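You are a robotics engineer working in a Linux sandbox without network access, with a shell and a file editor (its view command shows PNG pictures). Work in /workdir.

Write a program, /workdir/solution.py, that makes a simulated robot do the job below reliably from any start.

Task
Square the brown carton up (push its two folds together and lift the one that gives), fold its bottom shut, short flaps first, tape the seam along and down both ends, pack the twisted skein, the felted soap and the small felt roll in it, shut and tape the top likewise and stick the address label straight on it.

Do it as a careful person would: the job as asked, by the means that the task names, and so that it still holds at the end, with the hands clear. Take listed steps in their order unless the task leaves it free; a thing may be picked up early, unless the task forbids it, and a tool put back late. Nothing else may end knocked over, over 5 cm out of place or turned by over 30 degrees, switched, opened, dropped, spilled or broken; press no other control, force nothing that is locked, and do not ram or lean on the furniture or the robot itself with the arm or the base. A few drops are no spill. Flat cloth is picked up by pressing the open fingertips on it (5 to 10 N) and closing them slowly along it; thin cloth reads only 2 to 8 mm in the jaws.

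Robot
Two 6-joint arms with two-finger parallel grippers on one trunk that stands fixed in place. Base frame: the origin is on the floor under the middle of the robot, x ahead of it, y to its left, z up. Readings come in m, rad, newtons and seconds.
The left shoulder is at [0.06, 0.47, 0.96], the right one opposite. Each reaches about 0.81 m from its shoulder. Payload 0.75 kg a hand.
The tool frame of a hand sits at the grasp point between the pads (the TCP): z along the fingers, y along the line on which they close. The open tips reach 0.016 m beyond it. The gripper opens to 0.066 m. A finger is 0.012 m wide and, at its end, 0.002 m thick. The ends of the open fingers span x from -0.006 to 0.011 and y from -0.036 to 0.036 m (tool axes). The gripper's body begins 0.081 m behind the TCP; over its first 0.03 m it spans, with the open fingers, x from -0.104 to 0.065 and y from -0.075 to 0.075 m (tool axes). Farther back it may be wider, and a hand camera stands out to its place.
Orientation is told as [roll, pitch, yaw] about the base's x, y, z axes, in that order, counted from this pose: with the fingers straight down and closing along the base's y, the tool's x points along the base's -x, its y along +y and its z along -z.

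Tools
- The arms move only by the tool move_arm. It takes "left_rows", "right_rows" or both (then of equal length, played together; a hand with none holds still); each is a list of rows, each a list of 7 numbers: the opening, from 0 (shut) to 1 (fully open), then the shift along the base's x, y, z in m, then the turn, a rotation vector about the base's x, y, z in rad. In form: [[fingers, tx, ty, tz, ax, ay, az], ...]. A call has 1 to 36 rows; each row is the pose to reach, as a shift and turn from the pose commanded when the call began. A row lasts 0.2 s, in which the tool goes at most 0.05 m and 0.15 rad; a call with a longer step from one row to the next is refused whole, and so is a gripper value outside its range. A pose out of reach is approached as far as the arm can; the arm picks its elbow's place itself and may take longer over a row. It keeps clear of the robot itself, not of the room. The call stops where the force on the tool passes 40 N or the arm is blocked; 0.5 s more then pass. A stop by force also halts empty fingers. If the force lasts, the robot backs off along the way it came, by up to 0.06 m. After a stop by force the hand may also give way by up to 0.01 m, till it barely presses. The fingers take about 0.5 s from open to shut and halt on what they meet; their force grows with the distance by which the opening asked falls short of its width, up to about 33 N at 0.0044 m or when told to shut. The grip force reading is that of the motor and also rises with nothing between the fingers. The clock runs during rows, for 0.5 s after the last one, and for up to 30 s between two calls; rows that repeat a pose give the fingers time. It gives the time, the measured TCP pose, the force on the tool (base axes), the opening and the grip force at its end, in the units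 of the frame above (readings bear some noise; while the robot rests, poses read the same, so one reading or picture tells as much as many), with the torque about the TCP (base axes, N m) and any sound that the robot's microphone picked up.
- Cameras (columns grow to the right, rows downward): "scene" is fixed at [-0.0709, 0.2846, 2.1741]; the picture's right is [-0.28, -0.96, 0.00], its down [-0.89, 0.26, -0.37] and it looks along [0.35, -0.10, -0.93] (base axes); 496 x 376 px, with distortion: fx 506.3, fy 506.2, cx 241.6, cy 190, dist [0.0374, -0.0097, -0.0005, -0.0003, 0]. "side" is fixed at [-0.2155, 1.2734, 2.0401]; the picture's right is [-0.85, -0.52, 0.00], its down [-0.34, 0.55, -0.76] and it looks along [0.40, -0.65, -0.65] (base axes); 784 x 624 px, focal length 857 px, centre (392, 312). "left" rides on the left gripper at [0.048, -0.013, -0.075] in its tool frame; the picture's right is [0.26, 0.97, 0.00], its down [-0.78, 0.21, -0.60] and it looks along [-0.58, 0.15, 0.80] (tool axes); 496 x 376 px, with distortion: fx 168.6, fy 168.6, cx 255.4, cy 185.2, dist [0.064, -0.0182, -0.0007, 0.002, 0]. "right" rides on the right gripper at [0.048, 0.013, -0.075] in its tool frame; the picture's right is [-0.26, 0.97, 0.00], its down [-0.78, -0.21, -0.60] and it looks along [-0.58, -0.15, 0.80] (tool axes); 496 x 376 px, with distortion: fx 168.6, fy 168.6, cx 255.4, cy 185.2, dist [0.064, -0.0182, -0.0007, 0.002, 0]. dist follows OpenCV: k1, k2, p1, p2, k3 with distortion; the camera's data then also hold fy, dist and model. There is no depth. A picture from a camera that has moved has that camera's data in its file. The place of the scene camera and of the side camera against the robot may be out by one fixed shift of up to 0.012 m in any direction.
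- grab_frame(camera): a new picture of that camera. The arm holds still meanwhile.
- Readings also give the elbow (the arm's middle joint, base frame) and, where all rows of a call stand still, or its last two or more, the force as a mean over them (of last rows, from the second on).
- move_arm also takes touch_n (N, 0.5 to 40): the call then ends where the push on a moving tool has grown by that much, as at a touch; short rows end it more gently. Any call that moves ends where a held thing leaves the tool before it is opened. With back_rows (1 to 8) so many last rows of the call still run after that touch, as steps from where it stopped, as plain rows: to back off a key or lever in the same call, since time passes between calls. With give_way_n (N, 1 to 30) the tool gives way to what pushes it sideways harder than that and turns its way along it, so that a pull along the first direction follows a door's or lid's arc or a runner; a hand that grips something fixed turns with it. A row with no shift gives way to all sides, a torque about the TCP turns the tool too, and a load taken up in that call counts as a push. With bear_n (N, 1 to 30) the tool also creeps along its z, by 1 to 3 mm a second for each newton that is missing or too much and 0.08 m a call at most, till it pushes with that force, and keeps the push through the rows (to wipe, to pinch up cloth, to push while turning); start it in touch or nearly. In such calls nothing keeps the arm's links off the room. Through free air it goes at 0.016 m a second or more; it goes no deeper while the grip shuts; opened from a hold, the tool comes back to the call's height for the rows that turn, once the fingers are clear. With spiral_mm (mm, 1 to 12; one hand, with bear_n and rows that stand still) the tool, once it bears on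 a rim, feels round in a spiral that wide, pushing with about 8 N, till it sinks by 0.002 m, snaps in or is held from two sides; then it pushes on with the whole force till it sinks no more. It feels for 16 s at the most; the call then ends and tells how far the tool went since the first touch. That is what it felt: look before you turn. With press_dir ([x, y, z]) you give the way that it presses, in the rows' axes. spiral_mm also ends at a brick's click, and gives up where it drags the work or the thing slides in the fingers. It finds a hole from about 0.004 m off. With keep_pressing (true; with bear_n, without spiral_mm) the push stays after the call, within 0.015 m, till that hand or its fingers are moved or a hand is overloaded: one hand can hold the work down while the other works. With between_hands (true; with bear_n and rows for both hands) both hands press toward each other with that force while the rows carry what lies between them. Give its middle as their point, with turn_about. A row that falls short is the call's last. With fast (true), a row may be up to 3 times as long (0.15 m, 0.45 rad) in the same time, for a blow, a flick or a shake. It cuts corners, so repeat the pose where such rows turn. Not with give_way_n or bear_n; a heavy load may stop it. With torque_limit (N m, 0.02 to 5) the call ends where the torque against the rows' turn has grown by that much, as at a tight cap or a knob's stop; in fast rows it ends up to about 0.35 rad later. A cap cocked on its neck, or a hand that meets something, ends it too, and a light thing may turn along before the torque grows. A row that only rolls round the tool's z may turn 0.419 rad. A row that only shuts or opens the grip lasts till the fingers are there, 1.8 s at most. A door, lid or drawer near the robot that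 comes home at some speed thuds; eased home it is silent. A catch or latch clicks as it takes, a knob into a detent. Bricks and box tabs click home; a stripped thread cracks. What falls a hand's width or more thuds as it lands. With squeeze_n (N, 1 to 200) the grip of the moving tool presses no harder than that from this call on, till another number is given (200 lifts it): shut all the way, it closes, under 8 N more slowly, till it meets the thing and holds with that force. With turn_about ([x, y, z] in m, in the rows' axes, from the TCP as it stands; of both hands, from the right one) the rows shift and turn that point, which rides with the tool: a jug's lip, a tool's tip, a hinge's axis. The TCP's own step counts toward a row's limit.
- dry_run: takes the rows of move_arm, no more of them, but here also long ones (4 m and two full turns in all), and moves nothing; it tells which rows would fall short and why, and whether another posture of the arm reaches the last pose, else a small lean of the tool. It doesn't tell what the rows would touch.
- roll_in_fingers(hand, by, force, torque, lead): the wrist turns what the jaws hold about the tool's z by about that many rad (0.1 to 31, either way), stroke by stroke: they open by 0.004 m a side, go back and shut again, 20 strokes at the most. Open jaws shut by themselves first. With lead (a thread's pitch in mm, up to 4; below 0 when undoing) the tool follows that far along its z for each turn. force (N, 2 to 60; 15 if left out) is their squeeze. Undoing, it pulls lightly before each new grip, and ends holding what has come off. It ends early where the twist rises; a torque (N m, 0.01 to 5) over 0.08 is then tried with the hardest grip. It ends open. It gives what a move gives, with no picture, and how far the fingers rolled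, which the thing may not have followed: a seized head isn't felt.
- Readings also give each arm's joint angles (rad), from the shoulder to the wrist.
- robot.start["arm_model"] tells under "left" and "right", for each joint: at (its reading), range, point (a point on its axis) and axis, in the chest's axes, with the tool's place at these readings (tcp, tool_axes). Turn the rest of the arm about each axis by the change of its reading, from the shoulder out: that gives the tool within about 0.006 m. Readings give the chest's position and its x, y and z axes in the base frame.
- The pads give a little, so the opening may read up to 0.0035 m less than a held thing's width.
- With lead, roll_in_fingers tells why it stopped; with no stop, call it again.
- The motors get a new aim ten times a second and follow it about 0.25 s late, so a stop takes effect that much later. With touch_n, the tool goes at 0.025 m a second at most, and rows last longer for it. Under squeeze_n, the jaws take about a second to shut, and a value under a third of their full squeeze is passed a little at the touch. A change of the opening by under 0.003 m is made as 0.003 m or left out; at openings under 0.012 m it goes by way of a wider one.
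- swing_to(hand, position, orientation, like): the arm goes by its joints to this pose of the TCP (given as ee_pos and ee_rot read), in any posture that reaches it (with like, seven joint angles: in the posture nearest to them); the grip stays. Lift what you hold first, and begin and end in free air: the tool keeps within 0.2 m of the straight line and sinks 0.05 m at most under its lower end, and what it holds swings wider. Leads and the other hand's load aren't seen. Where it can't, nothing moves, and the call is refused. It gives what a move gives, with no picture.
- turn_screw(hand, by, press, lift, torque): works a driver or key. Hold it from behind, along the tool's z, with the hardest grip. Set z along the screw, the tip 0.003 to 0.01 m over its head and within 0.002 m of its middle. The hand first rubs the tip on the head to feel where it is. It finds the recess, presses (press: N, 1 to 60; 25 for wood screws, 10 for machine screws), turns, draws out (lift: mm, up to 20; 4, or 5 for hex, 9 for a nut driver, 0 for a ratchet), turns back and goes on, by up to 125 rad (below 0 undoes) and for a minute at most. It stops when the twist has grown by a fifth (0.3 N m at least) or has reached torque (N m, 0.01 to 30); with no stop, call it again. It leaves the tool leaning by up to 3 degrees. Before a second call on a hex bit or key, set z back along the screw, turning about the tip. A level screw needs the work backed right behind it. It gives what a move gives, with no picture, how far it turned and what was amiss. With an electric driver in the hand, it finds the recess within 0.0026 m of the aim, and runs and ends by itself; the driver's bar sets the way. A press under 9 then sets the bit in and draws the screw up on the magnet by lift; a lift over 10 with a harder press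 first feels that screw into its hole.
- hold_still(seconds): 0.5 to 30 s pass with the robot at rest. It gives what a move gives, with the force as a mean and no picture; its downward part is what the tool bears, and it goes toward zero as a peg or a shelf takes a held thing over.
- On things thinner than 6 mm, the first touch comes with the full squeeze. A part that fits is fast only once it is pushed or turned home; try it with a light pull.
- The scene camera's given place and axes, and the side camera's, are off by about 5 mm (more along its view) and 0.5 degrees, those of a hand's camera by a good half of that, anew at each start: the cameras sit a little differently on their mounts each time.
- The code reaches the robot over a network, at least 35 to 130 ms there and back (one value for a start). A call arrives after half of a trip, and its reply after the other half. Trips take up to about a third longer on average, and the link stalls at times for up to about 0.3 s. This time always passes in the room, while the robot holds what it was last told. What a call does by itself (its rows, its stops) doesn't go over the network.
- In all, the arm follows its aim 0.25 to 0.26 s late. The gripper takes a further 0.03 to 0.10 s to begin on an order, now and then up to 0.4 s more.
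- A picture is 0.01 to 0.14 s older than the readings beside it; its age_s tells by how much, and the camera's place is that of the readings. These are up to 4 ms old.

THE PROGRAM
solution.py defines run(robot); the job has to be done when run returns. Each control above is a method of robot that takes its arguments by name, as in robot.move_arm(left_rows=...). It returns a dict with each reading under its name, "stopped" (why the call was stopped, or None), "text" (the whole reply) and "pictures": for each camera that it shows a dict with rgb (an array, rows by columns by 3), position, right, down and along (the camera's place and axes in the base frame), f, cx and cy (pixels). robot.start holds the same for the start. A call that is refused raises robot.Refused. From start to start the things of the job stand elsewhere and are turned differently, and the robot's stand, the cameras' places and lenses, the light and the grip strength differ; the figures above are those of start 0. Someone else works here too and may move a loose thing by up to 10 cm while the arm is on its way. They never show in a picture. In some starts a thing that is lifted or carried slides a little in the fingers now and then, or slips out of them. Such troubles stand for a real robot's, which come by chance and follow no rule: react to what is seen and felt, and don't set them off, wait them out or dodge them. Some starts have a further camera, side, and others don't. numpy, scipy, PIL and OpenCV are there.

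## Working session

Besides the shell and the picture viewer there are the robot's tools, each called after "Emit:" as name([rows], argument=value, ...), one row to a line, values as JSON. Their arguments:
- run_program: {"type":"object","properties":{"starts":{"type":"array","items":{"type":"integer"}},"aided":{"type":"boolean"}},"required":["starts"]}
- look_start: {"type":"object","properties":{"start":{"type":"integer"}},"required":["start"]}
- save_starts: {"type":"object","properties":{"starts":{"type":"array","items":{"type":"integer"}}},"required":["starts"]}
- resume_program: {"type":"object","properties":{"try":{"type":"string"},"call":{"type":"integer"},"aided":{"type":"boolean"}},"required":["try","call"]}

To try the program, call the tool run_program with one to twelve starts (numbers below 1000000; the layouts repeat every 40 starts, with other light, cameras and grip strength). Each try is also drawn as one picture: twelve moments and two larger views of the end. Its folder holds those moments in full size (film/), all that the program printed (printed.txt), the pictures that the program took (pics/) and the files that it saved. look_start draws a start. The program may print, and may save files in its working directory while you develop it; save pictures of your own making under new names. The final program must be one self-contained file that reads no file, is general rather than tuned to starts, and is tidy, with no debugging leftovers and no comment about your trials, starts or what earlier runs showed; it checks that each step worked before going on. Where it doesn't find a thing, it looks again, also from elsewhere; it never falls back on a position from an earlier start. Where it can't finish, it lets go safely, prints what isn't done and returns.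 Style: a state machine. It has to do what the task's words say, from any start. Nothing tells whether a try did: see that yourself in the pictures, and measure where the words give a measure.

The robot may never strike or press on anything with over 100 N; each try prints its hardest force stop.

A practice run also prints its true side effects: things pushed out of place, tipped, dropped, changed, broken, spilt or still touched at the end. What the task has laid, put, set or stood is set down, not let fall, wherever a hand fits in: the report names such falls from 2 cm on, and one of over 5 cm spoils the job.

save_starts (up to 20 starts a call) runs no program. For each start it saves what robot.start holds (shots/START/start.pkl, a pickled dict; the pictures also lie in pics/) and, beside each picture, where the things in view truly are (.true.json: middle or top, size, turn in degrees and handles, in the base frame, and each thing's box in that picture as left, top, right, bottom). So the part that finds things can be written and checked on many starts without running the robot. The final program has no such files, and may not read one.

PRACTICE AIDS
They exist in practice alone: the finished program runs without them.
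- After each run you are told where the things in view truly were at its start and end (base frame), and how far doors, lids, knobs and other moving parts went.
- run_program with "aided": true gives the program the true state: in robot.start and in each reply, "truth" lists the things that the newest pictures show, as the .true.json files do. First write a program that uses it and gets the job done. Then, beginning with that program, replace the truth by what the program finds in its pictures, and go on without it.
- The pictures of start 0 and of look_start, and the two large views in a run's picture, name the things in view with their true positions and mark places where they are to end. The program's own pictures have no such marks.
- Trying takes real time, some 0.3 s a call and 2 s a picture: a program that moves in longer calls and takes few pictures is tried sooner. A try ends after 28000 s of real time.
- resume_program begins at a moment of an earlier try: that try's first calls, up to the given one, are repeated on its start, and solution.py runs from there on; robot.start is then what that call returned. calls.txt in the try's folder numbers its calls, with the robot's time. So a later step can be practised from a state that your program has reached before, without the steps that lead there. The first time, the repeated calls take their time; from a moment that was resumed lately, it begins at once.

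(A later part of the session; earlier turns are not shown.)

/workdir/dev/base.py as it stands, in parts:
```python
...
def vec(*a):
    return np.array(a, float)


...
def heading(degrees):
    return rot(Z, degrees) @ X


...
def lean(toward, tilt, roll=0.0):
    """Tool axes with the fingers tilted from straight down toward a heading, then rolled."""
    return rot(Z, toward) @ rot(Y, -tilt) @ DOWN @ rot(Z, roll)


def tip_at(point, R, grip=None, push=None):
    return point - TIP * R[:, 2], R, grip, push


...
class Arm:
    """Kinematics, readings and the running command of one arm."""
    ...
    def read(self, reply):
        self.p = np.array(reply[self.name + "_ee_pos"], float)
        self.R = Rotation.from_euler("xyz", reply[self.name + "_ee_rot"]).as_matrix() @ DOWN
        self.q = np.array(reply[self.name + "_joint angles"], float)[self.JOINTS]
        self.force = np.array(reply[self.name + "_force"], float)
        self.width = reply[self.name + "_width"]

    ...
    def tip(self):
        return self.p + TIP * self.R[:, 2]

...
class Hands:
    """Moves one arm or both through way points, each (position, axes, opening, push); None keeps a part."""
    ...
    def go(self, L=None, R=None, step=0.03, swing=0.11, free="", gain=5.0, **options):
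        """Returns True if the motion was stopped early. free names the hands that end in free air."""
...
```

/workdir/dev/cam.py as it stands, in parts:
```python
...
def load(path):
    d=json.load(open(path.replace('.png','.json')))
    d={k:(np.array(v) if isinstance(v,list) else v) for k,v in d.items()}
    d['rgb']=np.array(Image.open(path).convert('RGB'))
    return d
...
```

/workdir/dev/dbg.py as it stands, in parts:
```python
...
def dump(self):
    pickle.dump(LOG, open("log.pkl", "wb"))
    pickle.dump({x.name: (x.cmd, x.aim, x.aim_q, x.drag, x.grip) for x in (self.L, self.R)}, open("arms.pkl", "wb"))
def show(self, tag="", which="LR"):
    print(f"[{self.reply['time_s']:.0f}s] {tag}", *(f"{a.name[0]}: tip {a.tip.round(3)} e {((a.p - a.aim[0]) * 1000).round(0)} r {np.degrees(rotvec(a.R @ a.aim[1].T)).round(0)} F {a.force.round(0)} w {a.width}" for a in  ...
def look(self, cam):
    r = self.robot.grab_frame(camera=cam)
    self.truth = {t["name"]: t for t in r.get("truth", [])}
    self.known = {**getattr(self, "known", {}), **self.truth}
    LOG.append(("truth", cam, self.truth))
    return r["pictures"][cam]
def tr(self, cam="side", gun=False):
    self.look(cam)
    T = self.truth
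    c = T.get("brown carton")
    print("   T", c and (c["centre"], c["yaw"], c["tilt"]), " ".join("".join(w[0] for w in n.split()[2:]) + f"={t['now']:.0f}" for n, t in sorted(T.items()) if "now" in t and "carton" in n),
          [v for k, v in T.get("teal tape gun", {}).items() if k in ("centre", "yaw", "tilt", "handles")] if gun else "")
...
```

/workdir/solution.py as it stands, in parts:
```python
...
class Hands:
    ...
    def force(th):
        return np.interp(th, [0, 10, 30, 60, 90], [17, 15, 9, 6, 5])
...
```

```bash
cd /workdir/dev; cat > lay.py <<'EOF'
import json, numpy as np, math
def things(s):
    T={}
    for c in ('side','scene','left','right'):
        try:
            for t in json.load(open(f'/workdir/shots/{s}/pics/000_{c}.true.json'))['things']: T.setdefault(t['name'],t)
        except FileNotFoundError: pass
    return T
def H(d): return np.array([math.cos(math.radians(d)),math.sin(math.radians(d))])
def rect(c,yaw,l,w):
    u=H(yaw);v=H(yaw+90)
    return np.array([np.array(c[:2])+a*l/2*u+b*w/2*v for a in np.linspace(-1,1,15) for b in np.linspace(-1,1,7)])
def gunpts(t):
    u=H(t['yaw']);v=H(t['yaw']+90);c=np.array(t['centre'][:2])
    P=[c+0.04*u+0.0085*v+0.054*H(a) for a in range(0,360,15)]+[c+a*u+(-0.018+b)*v for a in np.linspace(-0.155,-0.02,10) for b in (-0.013,0.013)]+[c+0.1415*u-0.0505*v+0.014*H(a) for a in range(0,360,60)]+[c+0.13*u-0.025*v]
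    return np.array(P)
if __name__=='__main__':
  for s in range(40):
    T=things(s); c=T['brown carton']; e=H(c['yaw']); n=H(c['yaw']+90); C=np.array(c['centre'][:2])
    items=np.vstack([rect(T[k]['centre'],T[k]['yaw'],*T[k]['size'][:2]) for k in ('twisted skein','felted soap','small felt roll') if k in T])
    g=gunpts(T['teal tape gun'])
    def clear(P,side,band):
        a=(P-C)@e; b=(P-C)@n
        m=np.abs(b)<band
        if not m.any(): return 0.3
        return min(0.3,(-0.105-a[m].max()) if side<0 else (a[m].min()-0.245))
    print(s,C,int(c['yaw']),'L %.3f %.3f  R %.3f %.3f'%(clear(items,-1,0.05),clear(items,-1,0.125),clear(g,1,0.05),clear(g,1,0.125)),'gun',T['teal tape gun']['centre'][:2],int(T['teal tape gun']['yaw']),'lab',T['address label']['centre'][:2] if 'address label' in T else None,int(T['address label']['yaw']),'leaf',T['leaflet']['centre'][:2],int(T['leaflet']['yaw']))
EOF
python3 lay.py
```

```text
0 [0.495 0.122] -85 L 0.042 0.042  R 0.018 0.017 gun [0.531, -0.195] -3 lab [0.499, -0.385] -81 leaf [0.709, 0.42] -88
1 [0.465 0.11 ] -90 L 0.064 0.034  R 0.043 0.041 gun [0.489, -0.243] 6 lab [0.495, -0.41] -90 leaf [0.684, 0.32] -90
2 [0.379 0.138] -82 L 0.096 0.042  R 0.170 0.160 gun [0.481, -0.309] -6 lab [0.541, -0.487] -92 leaf [0.634, 0.27] -90
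3 [0.375 0.128] -95 L 0.078 0.029  R 0.149 0.030 gun [0.451, -0.232] 23 lab [0.299, -0.443] -115 leaf [0.584, 0.32] -90Traceback (most recent call last):
  File "/workdir/dev/lay.py", line 21, in <module>
    g=gunpts(T['teal tape gun'])
             ~^^^^^^^^^^^^^^^^^
KeyError: 'teal tape gun'
```

```bash
cd /workdir/dev; python3 - <<'EOF'
s=open('lay.py').read()
s=s.replace("    g=gunpts(T['teal tape gun'])","    if 'teal tape gun' not in T or 'address label' not in T: print(s,C,c['yaw'],'hidden',[k for k in ('teal tape gun','address label') if k not in T]); continue\n    g=gunpts(T['teal tape gun'])")
open('lay.py','w').write(s)
EOF
python3 lay.py | tail -n +5
```

```text
4 [0.415 0.21 ] -90.0 hidden ['teal tape gun']
5 [0.422 0.247] -72 L 0.028 0.025  R 0.089 0.089 gun [0.539, -0.127] 11 lab [0.499, -0.306] -103 leaf [0.638, 0.352] -85
6 [0.515 0.11 ] -90.0 hidden ['teal tape gun']
7 [0.365 0.09 ] -71 L 0.088 0.073  R 0.074 0.074 gun [0.422, -0.276] -4 lab [0.535, -0.46] -86 leaf [0.634, 0.27] -90
8 [0.46  0.125] -87 L 0.027 0.025  R 0.094 0.088 gun [0.514, -0.268] 3 lab [0.563, -0.435] -72 leaf [0.718, 0.324] -89
9 [0.388 0.106] -79 L 0.108 0.013  R 0.058 0.055 gun [0.472, -0.237] -3 lab [0.451, -0.46] -56 leaf [0.661, 0.258] -89
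10 [0.418 0.103] -82 L 0.023 0.010  R 0.040 0.019 gun [0.515, -0.215] 11 lab [0.562, -0.438] -71 leaf [0.661, 0.271] -86
11 [0.41  0.197] -84 L 0.072 0.042  R 0.148 0.067 gun [0.55, -0.167] 16 lab [0.622, -0.394] -72 leaf [0.727, 0.4] -90
12 [0.436 0.102] -91 L 0.048 0.048  R 0.098 0.042 gun [0.508, -0.246] -5 lab [0.556, -0.432] -110 leaf [0.656, 0.356] -87
13 [0.443 0.173] -70 L 0.300 0.047  R 0.046 0.034 gun [0.591, -0.128] 9 lab [0.596, -0.326] -115 leaf [0.716, 0.388] -86
14 [0.465 0.21 ] -90 L 0.127 0.079  R 0.044 0.042 gun [0.489, -0.144] 6 lab [0.495, -0.31] -90 leaf [0.684, 0.42] -90
15 [ 0.417 -0.014] -77 L 0.030 0.028  R 0.057 0.057 gun [0.504, -0.354] -6 lab [0.38, -0.538] -120 leaf [0.618, 0.208] -91
16 [0.415 0.01 ] -90.0 hidden ['teal tape gun']
17 [0.385 0.048] -78 L 0.041 0.041  R 0.106 0.103 gun [0.494, -0.35] 14 lab [0.587, -0.532] -105 leaf [0.662, 0.243] -96
18 [0.415 0.21 ] -90 L 0.147 0.003  R 0.044 0.042 gun [0.439, -0.144] 6 lab [0.445, -0.31] -90 leaf [0.634, 0.42] -90
19 [0.456 0.031] -105 L 0.041 0.041  R 0.108 0.018 gun [0.49, -0.312] 4 lab [0.539, -0.529] -100 leaf [0.677, 0.23] -91
20 [0.403 0.141] -80 L 0.045 0.019  R 0.119 0.109 gun [0.504, -0.255] -3 lab [0.406, -0.417] -109 leaf [0.661, 0.308] -86
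21 [0.483 0.067] -98 L 0.093 0.093  R 0.093 0.050 gun [0.603, -0.22] 20 lab [0.571, -0.427] -76 leaf [0.734, 0.32] -90
22 [0.387 0.214] -90 L 0.067 0.060  R 0.073 0.046 gun [0.439, -0.144] 6 lab [0.445, -0.31] -90 leaf [0.634, 0.42] -90
23 [0.439 0.115] -77 L 0.109 0.094  R 0.064 0.062 gun [0.554, -0.25] 31 lab [0.649, -0.476] -80 leaf [0.734, 0.27] -90Traceback (most recent call last):
  File "/workdir/dev/lay.py", line 19, in <module>
    T=things(s); c=T['brown carton']; e=H(c['yaw']); n=H(c['yaw']+90); C=np.array(c['centre'][:2])
                   ~^^^^^^^^^^^^^^^^
KeyError: 'brown carton'
```

```bash
cd /workdir/dev; cat >> dbg.py <<'EOF'
def pose(self):
    self.look("side")
    c = self.known["brown carton"]
    return np.array(c["centre"]), c["yaw"], c["tilt"]
def wall(self):
    T = self.truth
    return T["brown carton left wall"]["now"] if "brown carton left wall" in T else 180 - T["brown carton back wall"]["now"]
Hands.pose, Hands.wall = pose, wall
EOF
cat > e7.py <<'EOF'
def attempt(b, la, lh, ra, rh, lg=0.6, rg=0.0, F=16):
    c, yaw, _ = b.pose(); c[2] = 0.74
    e = heading(yaw); n = np.cross(Z, e)
    RL = lean(yaw, la); RR = lean(yaw + 180, ra)
    pl = c - 0.121 * e; pr = c + 0.261 * e
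    b.go(L=tip_at(pl + 0.02 * Z, RL, lg), R=tip_at(pr + 0.02 * Z, RR, rg), free="LR")
    b.go(L=tip_at(pl + 0.001 * Z, RL), R=tip_at(pr - 0.000 * Z, RR), step=0.004)
    zl, zr = b.L.tip[2] - 0.74, b.R.tip[2] - 0.74
    fz = b.L.force[2], b.R.force[2]
    b.go(L=tip_at(pl + (zl + lh) * Z, RL), R=tip_at(pr + (zr + rh) * Z, RR), step=0.005)
    b.go(L=tip_at(pl + 0.013 * e + (zl + lh) * Z, RL, None, 2 * e), R=tip_at(pr - 0.013 * e + (zr + rh) * Z, RR, None, -2 * e), step=0.005)
    hl, hr = b.L.tip[2] - 0.74 - zl, b.R.tip[2] - 0.74 - zr
    pl, pr = b.L.tip.copy(), b.R.tip.copy()
    b.go(L=tip_at(pl, RL, None, F * e), R=tip_at(pr, RR, None, -F * e), step=0.005)
    b.go(R=tip_at(pr + 0.025 * Z, RR), step=0.005)
    c2, _, tilt = b.pose()
    print(f"L {la} {lh*1000:.0f} g{lg} (z {zl*1000:.1f} h {hl*1000:.1f}) R {ra} {rh*1000:.0f} g{rg} (z {zr*1000:.1f} h {hr*1000:.1f}) fz {fz} F {b.R.force@e:.0f} -> wall {b.wall():.1f} tilt {tilt}")
    b.go(L=tip_at(pl, RL, None, 3 * e), R=tip_at(pr + 0.002 * Z, RR, None, -3 * e), step=0.005)
    b.go(L=tip_at(pl - 0.012 * e + 0.004 * Z, RL, None, 0 * e), R=tip_at(pr + 0.012 * e + 0.004 * Z, RR, None, 0 * e), step=0.005)
    b.go(L=tip_at(pl - 0.012 * e + 0.04 * Z, RL), R=tip_at(pr + 0.012 * e + 0.04 * Z, RR), free="LR")

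def run(robot):
    b = Hands(robot)
    c, yaw, _ = b.pose(); e = heading(yaw)
    b.go(L=tip_at(c - 0.12 * e + 0.08 * Z, lean(yaw, 14), 0.6), R=tip_at(c + 0.26 * e + 0.08 * Z, lean(yaw + 180, 20), 0), free="LR")
    for ra, rh in ((26, 0.001), (26, 0.003), (26, 0.005), (26, 0.007), (18, 0.001), (18, 0.005), (10, 0.001), (10, 0.006)):
        attempt(b, 14, 0.0, ra, rh)
    for la, lh in ((6, 0), (20, 0), (26, 0), (32, 0)):
        attempt(b, la, lh, 26, 0.003)
    b.dump()
EOF
cat base.py dbg.py e7.py > ../solution.py
```

```text
(no output)
```

Emit:
run_program(starts=[2], aided=true)

```text
start 2: the program ran to its end; ended at 155 s after 134 calls; force stops 0; side effects: none; picture: runs/021_start2/film.png
truly, at the start (base frame, m): brown carton middle [0.379, 0.138, 0.742], turned -82.0 degrees; twisted skein middle [0.294, 0.369, 0.758], turned -112.0 degrees; brown carton inside top [0.335, 0.132, 0.813], turned -82.0 degrees; felted soap middle [0.41, 0.369, 0.756], turned 144.0 degrees; small felt roll middle [0.496, 0.365, 0.759], turned -94.0 degrees; address label middle [0.541, -0.487, 0.815], turned -92.0 degrees; brown carton back bottom flap middle [0.312, -0.013, 0.751], turned to 0.0 degrees (shut 90.0, open 0.0); brown carton back wall middle [0.398, -0.001, 0.751], turned to 178.0 degrees (shut 90.0, open 0.0); leaflet middle [0.634, 0.27, 0.887], turned -90.0 degrees; brown carton left wall middle [0.374, 0.172, 0.748], turned to 2.0 degrees (shut 90.0, open 0.0); brown carton left top flap middle [0.456, 0.184, 0.748], turned to 0.0 degrees (shut 90.0, open 0.0); brown carton front bottom flap middle [0.293, 0.126, 0.742], turned to 0.0 degrees (shut 90.0, open 0.0); brown carton left bottom flap middle [0.292, 0.161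, 0.748], turned to 0.0 degrees (shut 90.0, open 0.0); brown carton back top flap middle [0.483, 0.011, 0.751], turned to 0.0 degrees (shut 90.0, open 0.0); brown carton front top flap middle [0.464, 0.149, 0.742], turned to 0.0 degrees (shut 90.0, open 0.0); teal tape gun middle [0.481, -0.309, 0.769], turned -6.0 degrees
truly, at the end (base frame, m): brown carton middle [0.337, 0.127, 0.742], turned -74.0 degrees; twisted skein middle [0.294, 0.369, 0.758], turned -112.0 degrees; brown carton inside top [0.294, 0.115, 0.813], turned -74.0 degrees; felted soap middle [0.41, 0.369, 0.756], turned 144.0 degrees; small felt roll middle [0.496, 0.365, 0.759], turned -94.0 degrees; address label middle [0.541, -0.487, 0.815], turned -92.0 degrees; brown carton right wall middle [0.384, -0.042, 0.744], turned to 2.0 degrees (shut 90.0, open 0.0); brown carton back wall middle [0.375, -0.008, 0.751], turned to 178.0 degrees (shut 90.0, open 0.0); brown carton right bottom flap middle [0.305, -0.064, 0.744], turned to 0.0 degrees (shut 90.0, open 0.0); brown carton right top flap middle [0.464, -0.019, 0.744], turned to 0.0 degrees (shut 90.0, open 0.0); brown carton left wall middle [0.327, 0.161, 0.748], turned to 2.0 degrees (shut 90.0, open 0.0); brown carton left top flap middle [0.406, 0.183, 0.748], turned to 0.0 degrees (shut 90.0, open 0.0); brown carton back bottom flap middle [0.292, -0.031, 0.751], turned to 0.0 degrees (shut 90.0, open 0.0); brown carton back top flap middle [0.458, 0.016, 0.751], turned to 0.0 degrees (shut 90.0, open 0.0); brown carton left bottom flap middle [0.248, 0.138, 0.748], turned to 0.0 degrees (shut 90.0, open 0.0); brown carton front top flap middle [0.42, 0.15, 0.742], turned to 0.1 degrees (shut 90.0, open 0.0)
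truly, parts that move: brown carton back bottom flap turns from 90 (shut) to 0 (open) degrees: 0 at the start, 0 to 0 on the way, 0 at the end; brown carton back wall turns from 90 (shut) to 0 (open) degrees: 178 at the start, 168 to 178 on the way, 178 at the end; brown carton left wall turns from 90 (shut) to 0 (open) degrees: 2 at the start, 2 to 12 on the way, 2 at the end; brown carton left top flap turns from 90 (shut) to 0 (open) degrees: 0 at the start, 0 to 0 on the way, 0 at the end; brown carton front bottom flap turns from 90 (shut) to 0 (open) degrees: 0 at the start, 0 to 0.1 on the way, 0.1 at the end; brown carton left bottom flap turns from 90 (shut) to 0 (open) degrees: 0 at the start, 0 to 0 on the way, 0 at the end; brown carton back top flap turns from 90 (shut) to 0 (open) degrees: 0 at the start, 0 to 0 on the way, 0 at the end; brown carton front top flap turns from 90 (shut) to 0 (open) degrees: 0 at the start, 0 to 0.1 on the way, 0.1 at the end
L 14 0 g0.6 (z 2.2 h 0.6) R 26 1 g0.0 (z 6.7 h 1.3) fz (np.float64(14.1), np.float64(16.7)) F 10 -> wall 10.6 tilt 0
L 14 0 g0.6 (z 2.3 h 0.4) R 26 3 g0.0 (z 6.7 h 2.8) fz (np.float64(14.7), np.float64(21.3)) F 12 -> wall 10.5 tilt 0
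L 14 0 g0.6 (z 2.3 h 0.3) R 26 5 g0.0 (z 6.5 h 5.5) fz (np.float64(10.1), np.float64(13.4)) F -0 -> wall 2.0 tilt 0
L 14 0 g0.6 (z 2.3 h 0.8) R 26 7 g0.0 (z 6.9 h 9.1) fz (np.float64(10.9), np.float64(17.3)) F -1 -> wall 2.0 tilt 0
L 14 0 g0.6 (z 2.3 h 0.1) R 18 1 g0.0 (z 4.7 h 1.4) fz (np.float64(12.4), np.float64(8.6)) F 14 -> wall 9.8 tilt 0
L 14 0 g0.6 (z 2.6 h -0.1) R 18 5 g0.0 (z 4.7 h 6.1) fz (np.float64(9.9), np.float64(5.0)) F 13 -> wall 12.0 tilt 0
L 14 0 g0.6 (z 2.5 h 0.3) R 10 1 g0.0 (z 3.5 h 2.7) fz (np.float64(10.5), np.float64(1.7)) F -1 -> wall 2.0 tilt 0
L 14 0 g0.6 (z 2.7 h 0.2) R 10 6 g0.0 (z 2.5 h 7.2) fz (np.float64(9.9), np.float64(7.4)) F 14 -> wall 11.2 tilt 0
L 6 0 g0.6 (z 1.0 h 0.1) R 26 3 g0.0 (z 7.6 h 4.6) fz (np.float64(5.6), np.float64(15.9)) F 0 -> wall 2.0 tilt 0
L 20 0 g0.6 (z 3.6 h 1.8) R 26 3 g0.0 (z 7.8 h 0.3) fz (np.float64(8.3), np.float64(14.3)) F -2 -> wall 2.0 tilt 0
L 26 0 g0.6 (z 2.5 h 0.2) R 26 3 g0.0 (z 6.9 h 6.0) fz (np.float64(12.8), np.float64(8.1)) F 0 -> wall 2.0 tilt 0
L 32 0 g0.6 (z 2.4 h 1.3) R 26 3 g0.0 (z 6.8 h 4.0) fz (np.float64(18.7), np.float64(15.5)) F 0 -> wall 2.0 tilt 0
```

```bash
cd /workdir/dev; cat > e3.py <<'EOF'
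def square(b, c, yaw):
    e = heading(yaw); n = np.cross(Z, e); c = vec(c[0], c[1], 0.74)
    RL = lean(yaw, 13); RR = lean(yaw + 180, 16)
    pl = c - 0.121 * e; pr = c + 0.261 * e
    b.go(L=tip_at(pl + 0.10 * Z, RL, 0.6), R=tip_at(pr + 0.10 * Z, RR, 0), free="LR")
    b.go(L=tip_at(pl + 0.02 * Z, RL), R=tip_at(pr + 0.02 * Z, RR), step=0.02, free="LR")
    b.go(L=tip_at(pl + 0.001 * Z, RL), R=tip_at(pr, RR), step=0.004); b.show("touch")
    zl, zr = b.L.tip[2] - 0.74, b.R.tip[2] - 0.74 + 0.003
    b.go(L=tip_at(pl + zl * Z, RL), R=tip_at(pr + zr * Z, RR), step=0.005)
    b.go(L=tip_at(pl + 0.013 * e + zl * Z, RL, None, 2 * e), R=tip_at(pr - 0.013 * e + zr * Z, RR, None, -2 * e), step=0.005)
    pl, pr = b.L.tip.copy(), b.R.tip.copy()
    def slide(th):
        return np.interp(th, [30, 90], [0, 0.08]) * e
    def arc(th):
        t = math.radians(th)
        return pr + slide(th) + 0.14 * (math.cos(t) - 1) * e + (0.14 * math.sin(t) - np.interp(th, [30, 90], [0, 0.025])) * Z
    def force(th):
        return np.interp(th, [0, 10, 30, 60, 90], [17, 15, 10, 7, 6])
    def at(ts):
        b.go(L=[tip_at(pl + slide(t) + np.interp(t, [30, 90], [0, 0.008]) * Z, lean(yaw, np.interp(t, [30, 85], [13, 52])), None, force(t) * e) for t in ts],
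             R=[tip_at(arc(t), lean(yaw + 180, np.interp(t, [40, 90], [16, 0])), None, -force(t) * e) for t in ts], step=0.01)
        b.show(ts[-1]); b.tr()
    at([0, 2, 4, 6, 8, 10]); at([14, 18, 22, 26, 30]); at([40, 50, 60]); at([70, 80, 90])
    top = b.R.tip.copy(); RR = b.R.aim[1]
    b.go(R=tip_at(top - 0.004 * Z, RR, None, -5 * e - 10 * Z), step=0.005); b.show(); b.tr()
    b.go(L=tip_at(b.L.tip + 0.03 * Z - 0.06 * e, b.L.aim[1], None, 0 * e)); b.go(L=tip_at(pl + 0.18 * Z - 0.1 * e, RL)); b.show(); b.tr()
    def over(th):
        t = math.radians(th)
        return top + 0.12 * math.cos(t) * e + 0.12 * (math.sin(t) - 1) * Z - 0.004 * Z
    for end in (120, 150):
        b.go(R=[tip_at(over(t), RR, None, np.interp(t, [90, 120], [1, 0.3]) * (-4 * e - 10 * Z)) for t in range(end - 25, end + 1, 5)], step=0.01); b.show(end, "R"); b.tr()
    b.go(R=[tip_at(over(t), RR, None, 0 * e) for t in range(end, 49, -10)], step=0.02); b.show(end, "R"); b.tr()

def run(robot):
    b = Hands(robot)
    c, yaw, _ = b.pose()
    square(b, c, yaw)
    robot.hold_still(seconds=10); b.tr()
    b.dump()
EOF
cat base.py dbg.py e3.py > ../solution.py
```

```text
(no output)
```

Emit:
run_program(starts=[2], aided=true)

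```text
start 2: the program ran to its end; ended at 44 s after 27 calls; force stops 0; side effects: none; picture: runs/022_start2/film.png
truly, at the start (base frame, m): brown carton middle [0.379, 0.138, 0.742], turned -82.0 degrees; twisted skein middle [0.294, 0.369, 0.758], turned -112.0 degrees; brown carton inside top [0.335, 0.132, 0.813], turned -82.0 degrees; felted soap middle [0.41, 0.369, 0.756], turned 144.0 degrees; small felt roll middle [0.496, 0.365, 0.759], turned -94.0 degrees; address label middle [0.541, -0.487, 0.815], turned -92.0 degrees; brown carton back bottom flap middle [0.312, -0.013, 0.751], turned to 0.0 degrees (shut 90.0, open 0.0); brown carton back wall middle [0.398, -0.001, 0.751], turned to 178.0 degrees (shut 90.0, open 0.0); leaflet middle [0.634, 0.27, 0.887], turned -90.0 degrees; brown carton left wall middle [0.374, 0.172, 0.748], turned to 2.0 degrees (shut 90.0, open 0.0); brown carton left top flap middle [0.456, 0.184, 0.748], turned to 0.0 degrees (shut 90.0, open 0.0); brown carton front bottom flap middle [0.293, 0.126, 0.742], turned to 0.0 degrees (shut 90.0, open 0.0); brown carton left bottom flap middle [0.292, 0.161, 0.748], turned to 0.0 degrees (shut 90.0, open 0.0); brown carton back top flap middle [0.483, 0.011, 0.751], turned to 0.0 degrees (shut 90.0, open 0.0); brown carton front top flap middle [0.464, 0.149, 0.742], turned to 0.0 degrees (shut 90.0, open 0.0); teal tape gun middle [0.481, -0.309, 0.769], turned -6.0 degrees
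truly, at the end (base frame, m): brown carton middle [0.404, 0.142, 0.742], turned -82.0 degrees; twisted skein middle [0.294, 0.369, 0.758], turned -112.0 degrees; brown carton inside top [0.36, 0.135, 0.813], turned -82.0 degrees; felted soap middle [0.41, 0.369, 0.756], turned 144.0 degrees; small felt roll middle [0.496, 0.365, 0.759], turned -94.0 degrees; address label middle [0.541, -0.487, 0.815], turned -92.0 degrees; teal tape gun middle [0.481, -0.309, 0.769], turned -6.0 degrees; brown carton right wall middle [0.429, -0.032, 0.744], turned to 2.0 degrees (shut 90.0, open 0.0); brown carton right bottom flap middle [0.348, -0.043, 0.744], turned to 0.3 degrees (shut 90.0, open 0.0); brown carton back wall middle [0.424, 0.003, 0.751], turned to 178.0 degrees (shut 90.0, open 0.0); brown carton back top flap middle [0.51, 0.016, 0.751], turned to -0.2 degrees (shut 90.0, open 0.0); brown carton back bottom flap middle [0.339, -0.009, 0.751], turned to 0.0 degrees (shut 90.0, open 0.0); brown carton left wall middle [0.399, 0.177, 0.748], turned to 2.0 degrees (shut 90.0, open 0.0); brown carton left bottom flap middle [0.317, 0.165, 0.749], turned to -1.1 degrees (shut 90.0, open 0.0); brown carton left top flap middle [0.481, 0.188, 0.748], turned to 0.2 degrees (shut 90.0, open 0.0); leaflet middle [0.634, 0.27, 0.887], turned -90.0 degrees
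truly, parts that move: brown carton back bottom flap turns from 90 (shut) to 0 (open) degrees: 0 at the start, 0 to 0 on the way, 0 at the end; brown carton back wall turns from 90 (shut) to 0 (open) degrees: 178 at the start, 177.9 to 178 on the way, 178 at the end; brown carton left wall turns from 90 (shut) to 0 (open) degrees: 2 at the start, 2 to 2.1 on the way, 2 at the end; brown carton left top flap turns from 90 (shut) to 0 (open) degrees: 0 at the start, 0 to 0.2 on the way, 0.2 at the end; brown carton front bottom flap turns from 90 (shut) to 0 (open) degrees: 0 at the start, 0 to 0.8 on the way, 0.8 at the end; brown carton left bottom flap turns from 90 (shut) to 0 (open) degrees: 0 at the start, -1.1 to 0 on the way, -1.1 at the end; brown carton back top flap turns from 90 (shut) to 0 (open) degrees: 0 at the start, -0.2 to 0 on the way, -0.2 at the end; brown carton front top flap turns from 90 (shut) to 0 (open) degrees: 0 at the start, 0 to 0.1 on the way, 0.1 at the end
0.  0.] F [-2.  2. 12.] w 0.0396 r: tip [ 0.414 -0.123  0.744] e [-2. -3.  4.] r [-0.  1. -0.] F [-8. -7. 12.] w 0.0
[12s] 10 l: tip [0.366 0.252 0.743] e [-0. -3.  0.] r [-0. -0. -0.] F [ 2. 10. -2.] w 0.04 r: tip [ 0.407 -0.104  0.764] e [-2. -2. -5.] r [-1.  1.  0.] F [  2. -15.  -5.] w 0.0
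   T ([0.379, 0.146, 0.748], -81.0, 3) bbf=0 btf=0 bw=178 fbf=-0 ftf=0 lbf=0 ltf=0 lw=2 rbf=-0 
[14s] 30 l: tip [0.366 0.253 0.742] e [-0. -2. -0.] r [-0.  0.  0.] F [ 3.  7. -4.] w 0.04 r: tip [ 0.414 -0.096  0.81 ] e [  6. -10.  -5.] r [-1.  0. -0.] F [  1. -14.  -2.] w 0.0
   T ([0.381, 0.149, 0.762], -80.0, 11) bbf=0 btf=0 bw=178 fbf=-0 ftf=0 lbf=0 ltf=0 lw=2 rbf=-0 
[16s] 60 l: tip [0.381 0.232 0.743] e [ 8. 17. -4.] r [ 1. -0.  2.] F [-1. 18.  5.] w 0.0398 r: tip [ 0.435 -0.107  0.855] e [ 28. -32.   1.] r [-1. -1. -4.] F [ -4. -26.   6.] w 0.0
   T ([0.4, 0.129, 0.779], -79.0, 18) bbf=0 btf=0 bw=178 fbf=-0 ftf=0 lbf=0 ltf=0 lw=2 rbf=-0 
  STOP stopped in row 4 (right hand): the arm was blocked (hand on something outside); the commanded pose is now the measured one
[17s] 90 l: tip [0.386 0.227 0.744] e [0. 0. 0.] r [0. 0. 0.] F [1. 0. 0.] w 0.04 r: tip [ 0.446 -0.113  0.854] e [0. 0. 0.] r [0. 0. 0.] F [ 8.  5. -1.] w 0.0
   T ([0.41, 0.124, 0.78], -79.0, 18) bbf=0 btf=0 bw=178 fbf=-0 ftf=0 lbf=0 ltf=0 lw=2 rbf=-0 
[19s]  l: tip [0.389 0.23  0.744] e [ 3.  3. -0.] r [-1. -0.  1.] F [0. 2. 0.] w 0.04 r: tip [ 0.442 -0.113  0.848] e [-4. -0. -2.] r [-0.  0.  0.] F [6. 0. 2.] w 0.0
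   T ([0.41, 0.126, 0.777], -80.0, 17) bbf=0 btf=0 bw=178 fbf=-0 ftf=0 lbf=0 ltf=0 lw=2 rbf=-0 
[22s]  l: tip [0.354 0.351 0.925] e [ 1. -2.  3.] r [-1. -0.  1.] F [-0.  0. -4.] w 0.04 r: tip [ 0.43  -0.1    0.849] e [-16.  13.  -1.] r [0. 1. 2.] F [0. 0. 2.] w 0.0
   T ([0.404, 0.142, 0.742], -82.0, 0) bbf=0 btf=-0 bw=178 fbf=1 ftf=0 lbf=-1 ltf=0 lw=2 
[25s] 120 r: tip [ 0.433 -0.047  0.848] e [-4.  6. 14.] r [ 1. -1.  1.] F [-8. -8. -1.] w 0.0
   T ([0.404, 0.142, 0.742], -82.0, 0) bbf=0 btf=-0 bw=178 fbf=1 ftf=0 lbf=-1 ltf=0 lw=2 
[28s] 150 r: tip [ 0.428 -0.003  0.805] e [-4.  7. 15.] r [ 1. -1.  1.] F [ -9. -10.  -0.] w 0.0
   T ([0.404, 0.142, 0.742], -82.0, 0) bbf=0 btf=-0 bw=178 fbf=1 ftf=0 lbf=-1 ltf=0 lw=2 
[33s] 150 r: tip [ 0.456 -0.183  0.836] e [-0.  6. 14.] r [ 2. -1.  0.] F [ 8.  6. -2.] w 0.0
   T ([0.404, 0.142, 0.742], -82.0, 0) bbf=0 btf=-0 bw=178 fbf=1 lbf=-1 ltf=0 lw=2 rbf=0 
   T ([0.404, 0.142, 0.742], -82.0, 0) bbf=0 btf=-0 bw=178 fbf=1 lbf=-1 ltf=0 lw=2 rbf=0
```

```bash
cd /workdir/dev; head -3 ../runs/022_start2/printed.txt; cat > plog.py <<'EOF'
import pickle, sys
exec(open('/workdir/dev/base.py').read())
np.set_printoptions(precision=1, suppress=True, linewidth=200)
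run=sys.argv[1]; st = pickle.load(open(f'/workdir/shots/{int(run.split("start")[1])%40}/start.pkl','rb'))
L = [x for x in pickle.load(open(f'/workdir/runs/{run}/log.pkl','rb')) if x[0]!='truth']
A=[Arm(n,st) for n in ('left','right')]
for i in range(int(sys.argv[2]),int(sys.argv[3])):
    c,r=L[i]; out=[]
    for a in A:
        a.read(r); aim=c[a.name][1]
        out.append(f"{(a.tip-[0,0,.74])*1000} e{(a.p-aim[0])*1000} F{a.force}")
    print(i,*out)
EOF
python3 plog.py 022_start2 1 7; echo; python3 plog.py 021_start2 1 8; echo;  python3 plog.py 021_start2 37 44
```

```text
[7s] touch l: tip [0.362 0.258 0.742] e [0. 1. 1.] r [-0.  0.  0.] F [-2.  2. 12.] w 0.0396 r: tip [ 0.414 -0.123  0.744] e [-2. -3.  4.] r [-0.  1. -0.] F [-8. -7. 12.] w 0.0
[12s] 10 l: tip [0.366 0.252 0.743] e [-0. -3.  0.] r [-0. -0. -0.] F [ 2. 10. -2.] w 0.04 r: tip [ 0.407 -0.104  0.764] e [-2. -2. -5.] r [-1.  1.  0.] F [  2. -15.  -5.] w 0.0
   T ([0.379, 0.146, 0.748], -81.0, 3) bbf=0 btf=0 bw=178 fbf=-0 ftf=0 lbf=0 ltf=0 lw=2 rbf=-0 
1 [362.9 258.2  21.1] e[0.7 0.3 1.1] F[ 1.7 -0.7  2.8] [ 414.7 -122.2   18.9] e[-0.6 -1.7 -1.1] F[1.2 0.3 2.5]
2 [362.3 258.3   2.1] e[0.1 0.5 1.1] F[-2.   2.1 11.6] [ 413.7 -123.3    3.7] e[-1.5 -2.8  3.7] F[-7.8 -7.4 12.5]
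3 [362.  258.3   2.2] e[-0.2  0.4  0.1] F[0.8 1.3 6.3] [ 413.4 -123.3    3.7] e[-1.8 -2.7 -3. ] F[ 2.4  2.4 -1.3]
4 [366.4 254.6   2.5] e[2.4 9.6 0.4] F[-9.4 13.  13.6] [ 409.8 -104.2    5.5] e[-3.6  3.5 -1.2] F[-4.8 -6.2  3.6]
5 [366.  251.8   2.5] e[-0.4 -2.8  0. ] F[ 2.1 10.3 -2.3] [ 407.3 -104.4   24.4] e[-2.1 -2.1 -5.4] F[  2.2 -14.6  -5.2]
6 [365.9 252.9   2.4] e[-0.5 -1.7 -0.1] F[ 3.2  6.6 -3.5] [413.6 -95.7  70.4] e[ 6.5 -9.8 -5.1] F[  1.2 -13.6  -2.1]

1 [362.7 258.7  20.2] e[0.6 0.8 0.2] F[ 2.2 -1.1  2.8] [ 414.5 -120.4   19.7] e[-0.8  0.1 -0.3] F[1.2 0.2 2.3]
2 [362.1 259.    2.2] e[-0.   1.1  1.2] F[-3.9  3.3 14.1] [ 414.3 -120.5    6.7] e[-0.9 -0.1  6.6] F[-13.  -10.8  16.7]
3 [361.9 258.9   2.5] e[-0.2  1.   0.3] F[1.1 0.8 6.5] [ 414.  -120.5    6.9] e[-1.2 -0.1 -0.9] F[ 2.   2.4 -0.8]
4 [366.5 254.3   2.8] e[2.6 9.3 0.6] F[-6.5 10.  11.3] [ 410.  -103.9    7.9] e[-3.4  3.6  0.2] F[-6.2 -4.8  2.4]
5 [365.2 250.7   2.8] e[-1.2 -3.6  0. ] F[ 0.2 12.7 -2.7] [ 411.9 -105.3    7.4] e[ 2.  -1.3 -0.5] F[  5.3 -14.2  -1.5]
6 [365.1 250.8   2.8] e[-1.3 -3.6  0. ] F[ 0.  11.9 -3.6] [ 407.4 -102.5   29.9] e[-2.4  1.5 -3. ] F[ 7.8 -9.4 -4. ]
7 [366.  253.4   2.6] e[-0.4 -1.  -0.2] F[ 5.3  0.7 -0.9] [ 408.1 -103.2    9.6] e[-1.7  0.7 -0.3] F[-1.2 -4.1  2.7]

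37 [340.4 234.4  20.7] e[-1.4 -0.5  0.7] F[-3.7  3.3  2.7] [ 426.3 -137.7   22.9] e[-1.4 -0.5  2.9] F[-5.  -4.7  2.2]
38 [340.5 234.4   2.3] e[-1.2 -0.5  1.3] F[-8.7  6.2 12.4] [ 429.6 -136.6    4.7] e[1.8 0.6 4.7] F[-8.4 -5.5  8.6]
39 [343.1 232.3   4.2] e[ 1.3 -2.5  1.9] F[ 1.  -0.4 -1.5] [ 428.5 -137.2    4.6] e[ 0.8  0.1 -1.1] F[-1.9 -0.5 -3.6]
40 [346.  225.3   2.4] e[1.4 3.  0.1] F[-10.2  10.9  11. ] [ 426.6 -124.9    6.1] e[ 1.8 -0.2  0.4] F[-6.  -6.6  1.3]
41 [347.6 224.3   3.1] e[ 1.7 -1.   0.7] F[-3.2 14.9  1.3] [ 427.8 -125.6    6.5] e[ 1.2 -0.6  0.5] F[ -3.1 -21.5   3.3]
42 [347.6 224.2   3.1] e[ 1.7 -1.1  0.7] F[-2.4 12.7 -0.4] [ 426.4 -123.4   27.9] e[-0.1  1.6 -3.2] F[  2.9 -13.6  -3.7]
43 [347.2 224.7   2.8] e[ 1.3 -0.6  0.4] F[2.  1.  0.4] [ 432.3 -124.1   10.4] e[5.6 0.7 2.3] F[ 1.1 -2.6  1.4]
```

```bash
cd /workdir/dev; python3 - <<'EOF'
s=open('e3.py').read()
s=s.replace("b.R.tip[2] - 0.74 + 0.003","b.R.tip[2] - 0.74 + 0.0045")
s=s.replace("RR = lean(yaw + 180, 16)","RR = lean(yaw + 180, 18)").replace("[16, 0]","[18, 0]")
s=s.replace("    pl, pr = b.L.tip.copy(), b.R.tip.copy()\n","    pl, pr = b.L.tip.copy(), b.R.tip.copy(); print('hover', pr[2] - 0.74 - zr + 0.0045)\n")
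s=s.replace("at([0, 2, 4, 6, 8, 10]); at([14, 18, 22, 26, 30])","at([0, 2, 4, 6, 8, 10]); assert b.wall() > 5; at([14, 18, 22, 26, 30])")
open('e3.py','w').write(s)
EOF
cat base.py dbg.py e3.py > ../solution.py
```

```text
(no output)
```

Emit:
run_program(starts=[2], aided=true)

```text
start 2: the program ran to its end; ended at 45 s after 27 calls; force stops 0; side effects: none; picture: runs/023_start2/film.png
truly, at the start (base frame, m): brown carton middle [0.379, 0.138, 0.742], turned -82.0 degrees; twisted skein middle [0.294, 0.369, 0.758], turned -112.0 degrees; brown carton inside top [0.335, 0.132, 0.813], turned -82.0 degrees; felted soap middle [0.41, 0.369, 0.756], turned 144.0 degrees; small felt roll middle [0.496, 0.365, 0.759], turned -94.0 degrees; address label middle [0.541, -0.487, 0.815], turned -92.0 degrees; brown carton back bottom flap middle [0.312, -0.013, 0.751], turned to 0.0 degrees (shut 90.0, open 0.0); brown carton back wall middle [0.398, -0.001, 0.751], turned to 178.0 degrees (shut 90.0, open 0.0); leaflet middle [0.634, 0.27, 0.887], turned -90.0 degrees; brown carton left wall middle [0.374, 0.172, 0.748], turned to 2.0 degrees (shut 90.0, open 0.0); brown carton left top flap middle [0.456, 0.184, 0.748], turned to 0.0 degrees (shut 90.0, open 0.0); brown carton front bottom flap middle [0.293, 0.126, 0.742], turned to 0.0 degrees (shut 90.0, open 0.0); brown carton left bottom flap middle [0.292, 0.161, 0.748], turned to 0.0 degrees (shut 90.0, open 0.0); brown carton back top flap middle [0.483, 0.011, 0.751], turned to 0.0 degrees (shut 90.0, open 0.0); brown carton front top flap middle [0.464, 0.149, 0.742], turned to 0.0 degrees (shut 90.0, open 0.0); teal tape gun middle [0.481, -0.309, 0.769], turned -6.0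 degrees
truly, at the end (base frame, m): brown carton middle [0.368, 0.051, 0.742], turned -88.0 degrees; twisted skein middle [0.294, 0.369, 0.758], turned -112.0 degrees; felted soap middle [0.41, 0.369, 0.756], turned 144.0 degrees; small felt roll middle [0.496, 0.365, 0.759], turned -94.0 degrees; address label middle [0.541, -0.487, 0.815], turned -92.0 degrees; brown carton right top flap middle [0.454, -0.07, 0.811], turned to 0.0 degrees (shut 90.0, open 0.0); brown carton right wall middle [0.372, -0.073, 0.811], turned to 75.9 degrees (shut 90.0, open 0.0); brown carton back top flap middle [0.455, 0.02, 0.881], turned to 0.0 degrees (shut 90.0, open 0.0); brown carton back wall middle [0.369, 0.017, 0.881], turned to 104.1 degrees (shut 90.0, open 0.0); brown carton right bottom flap middle [0.289, -0.076, 0.811], turned to 0.0 degrees (shut 90.0, open 0.0); brown carton back bottom flap middle [0.282, 0.014, 0.881], turned to 0.0 degrees (shut 90.0, open 0.0); brown carton front top flap middle [0.454, 0.053, 0.742], turned to 0.2 degrees (shut 90.0, open 0.0); brown carton left top flap middle [0.447, 0.143, 0.812], turned to -0.0 degrees (shut 90.0, open 0.0); brown carton left wall middle [0.365, 0.14, 0.812], turned to 75.9 degrees (shut 90.0, open 0.0); brown carton front bottom flap middle [0.281, 0.048, 0.742], turned to 0.1 degrees (shut 90.0, open 0.0); brown carton left bottom flap middle [0.282, 0.138, 0.812], turned to -0.0 degrees (shut 90.0, open 0.0)
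truly, parts that move: brown carton back bottom flap turns from 90 (shut) to 0 (open) degrees: 0 at the start, 0 to 0 on the way, 0 at the end; brown carton back wall turns from 90 (shut) to 0 (open) degrees: 178 at the start, 56.3 to 178 on the way, 104.1 at the end; brown carton left wall turns from 90 (shut) to 0 (open) degrees: 2 at the start, 2 to 123.7 on the way, 75.9 at the end; brown carton left top flap turns from 90 (shut) to 0 (open) degrees: 0 at the start, 0 to 0 on the way, -0 at the end; brown carton front bottom flap turns from 90 (shut) to 0 (open) degrees: 0 at the start, 0 to 0.1 on the way, 0.1 at the end; brown carton left bottom flap turns from 90 (shut) to 0 (open) degrees: 0 at the start, 0 to 0 on the way, -0 at the end; brown carton back top flap turns from 90 (shut) to 0 (open) degrees: 0 at the start, 0 to 0 on the way, 0 at the end; brown carton front top flap turns from 90 (shut) to 0 (open) degrees: 0 at the start, 0 to 0.2 on the way, 0.2 at the end
.  3.] r [ 1. -1.  1.] F [-0. -4. 13.] w 0.0
   T ([0.387, 0.062, 0.742], -83.0, 0) bbf=0 btf=0 bw=80 fbf=0 ftf=0 ltf=-0 lw=100 rbf=-0 rtf=-0 rw=100 
[25s] 120 r: tip [0.388 0.025 0.861] e [-2. -1. -1.] r [0. 0. 0.] F [-4. -6.  4.] w 0.0
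   T ([0.385, 0.062, 0.742], -83.0, 0) bbf=0 btf=0 bw=56 fbf=0 ftf=0 lbf=-0 lw=124 rbf=-0 rtf=-0 rw=124 
right hand: [0.39  0.031 0.875] is out of reach
right hand: [0.389 0.035 0.872] is out of reach
right hand: [0.388 0.039 0.869] is out of reach
right hand: [0.388 0.043 0.866] is out of reach
right hand: [0.387 0.047 0.862] is out of reach
right hand: [0.387 0.051 0.859] is out of reach
right hand: [0.386 0.054 0.855] is out of reach
right hand: [0.386 0.058 0.851] is out of reach
right hand: [0.385 0.061 0.847] is out of reach
right hand: [0.385 0.064 0.843] is out of reach
right hand: [0.385 0.067 0.838] is out of reach
right hand: [0.384 0.07  0.834] is out of reach
[29s] 150 r: tip [0.372 0.055 0.861] e [-3.  0. -2.] r [-1.  0.  1.] F [-4. -7.  1.] w 0.0
   T ([0.371, 0.092, 0.742], -85.0, 0) bbf=0 btf=0 bw=57 fbf=0 ftf=0 ltf=-0 lw=123 rbf=0 rtf=0 rw=123 
right hand: [0.378 0.059 0.864] is out of reach
right hand: [0.381 0.064 0.849] is out of reach
right hand: [0.384 0.07  0.834] is out of reach
right hand: [0.385 0.064 0.842] is out of reach
right hand: [0.386 0.058 0.851] is out of reach
right hand: [0.387 0.05  0.858] is out of reach
right hand: [0.388 0.043 0.866] is out of reach
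right hand: [0.389 0.035 0.872] is out of reach
right hand: [0.392 0.017 0.882] is out of reach
right hand: [0.393 0.007 0.886] is out of reach
right hand: [ 0.394 -0.003  0.889] is out of reach
right hand: [ 0.396 -0.013  0.892] is out of reach
right hand: [ 0.397 -0.023  0.893] is out of reach
right hand: [ 0.399 -0.033  0.894] is out of reach
right hand: [ 0.4   -0.044  0.893] is out of reach
right hand: [ 0.402 -0.054  0.892] is out of reach
right hand: [ 0.403 -0.064  0.889] is out of reach
right hand: [ 0.404 -0.074  0.886] is out of reach
right hand: [ 0.406 -0.083  0.882] is out of reach
right hand: [ 0.407 -0.093  0.878] is out of reach
right hand: [ 0.408 -0.101  0.872] is out of reach
right hand: [ 0.409 -0.11   0.866] is out of reach
[34s] 150 r: tip [ 0.421 -0.097  0.886] e [-2. -1. -8.] r [-1.  1.  0.] F [5. 6. 1.] w 0.0
   T ([0.368, 0.051, 0.742], -88.0, 0) bbf=0 btf=0 bw=104 fbf=0 ftf=0 ltf=-0 lw=76 rbf=0 rtf=0 rw=76 
   T ([0.368, 0.051, 0.742], -88.0, 0) bbf=0 btf=0 bw=104 fbf=0 ftf=0 ltf=-0 lw=76 rbf=0 rtf=0 rw=76
```

```bash
cd /workdir/dev; cat >> dbg.py <<'EOF'
def gun(self, cam="side"):
    self.look(cam)
    t = self.truth.get("teal tape gun")
    if t:
        a = self.R
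        print("   G", t["centre"], t["yaw"], t["tilt"], t["foot_top_z"], t["handles"], "| in hand", (a.R.T @ (np.array(t["centre"]) - a.p) * 1000).round(0), (a.R.T @ (np.array(t["handles"][0]) - a.p) * 1000).round(0), [k for k in self.truth if "tape" in k])
    return t
Hands.gun = gun
EOF
cat > e8.py <<'EOF'
def run(robot):
    b = Hands(robot)
    t = b.gun(); g = np.array(t["centre"]); yaw = t["yaw"]
    u, v = heading(yaw), heading(yaw + 90)
    eye = vec(0.40, -0.06, 0.90)
    b.go(L=(eye + vec(0, 0.1, 0.05), lean(-75, 35)), R=(g + 0.15 * Z - 0.05 * u, lean(yaw, 0)), free="LR")
    b.look("left"); b.look("right")
    for du, tilt in ((-0.045, 0), (-0.09, 0), (-0.05, 45)):
        p = g + du * u - 0.018 * v; R = lean(yaw, tilt)
        b.go(R=(p - 0.08 * R[:, 2], R, 1), free="R")
        b.go(R=(p, R), step=0.015, free="R"); b.show("at", "R")
        b.go(R=[(None, None, 0)] * 4); b.show("shut", "R"); print(b.reply["right_gripper_force"]); b.look("right")
        b.go(R=(p + 0.07 * Z, R), step=0.01); b.show("up", "R"); b.gun(); b.look("left")
        robot.hold_still(seconds=8); b.gun()
        b.go(R=(p + 0.003 * Z, R), step=0.01); b.go(R=[(None, None, 1)] * 3)
        b.go(R=(p - 0.1 * R[:, 2], R), free="R")
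        t = b.gun(); g = np.array(t["centre"]); yaw = t["yaw"]; u, v = heading(yaw), heading(yaw + 90)
    b.dump()
EOF
cat base.py dbg.py e8.py > ../solution.py
```

```text
(no output)
```

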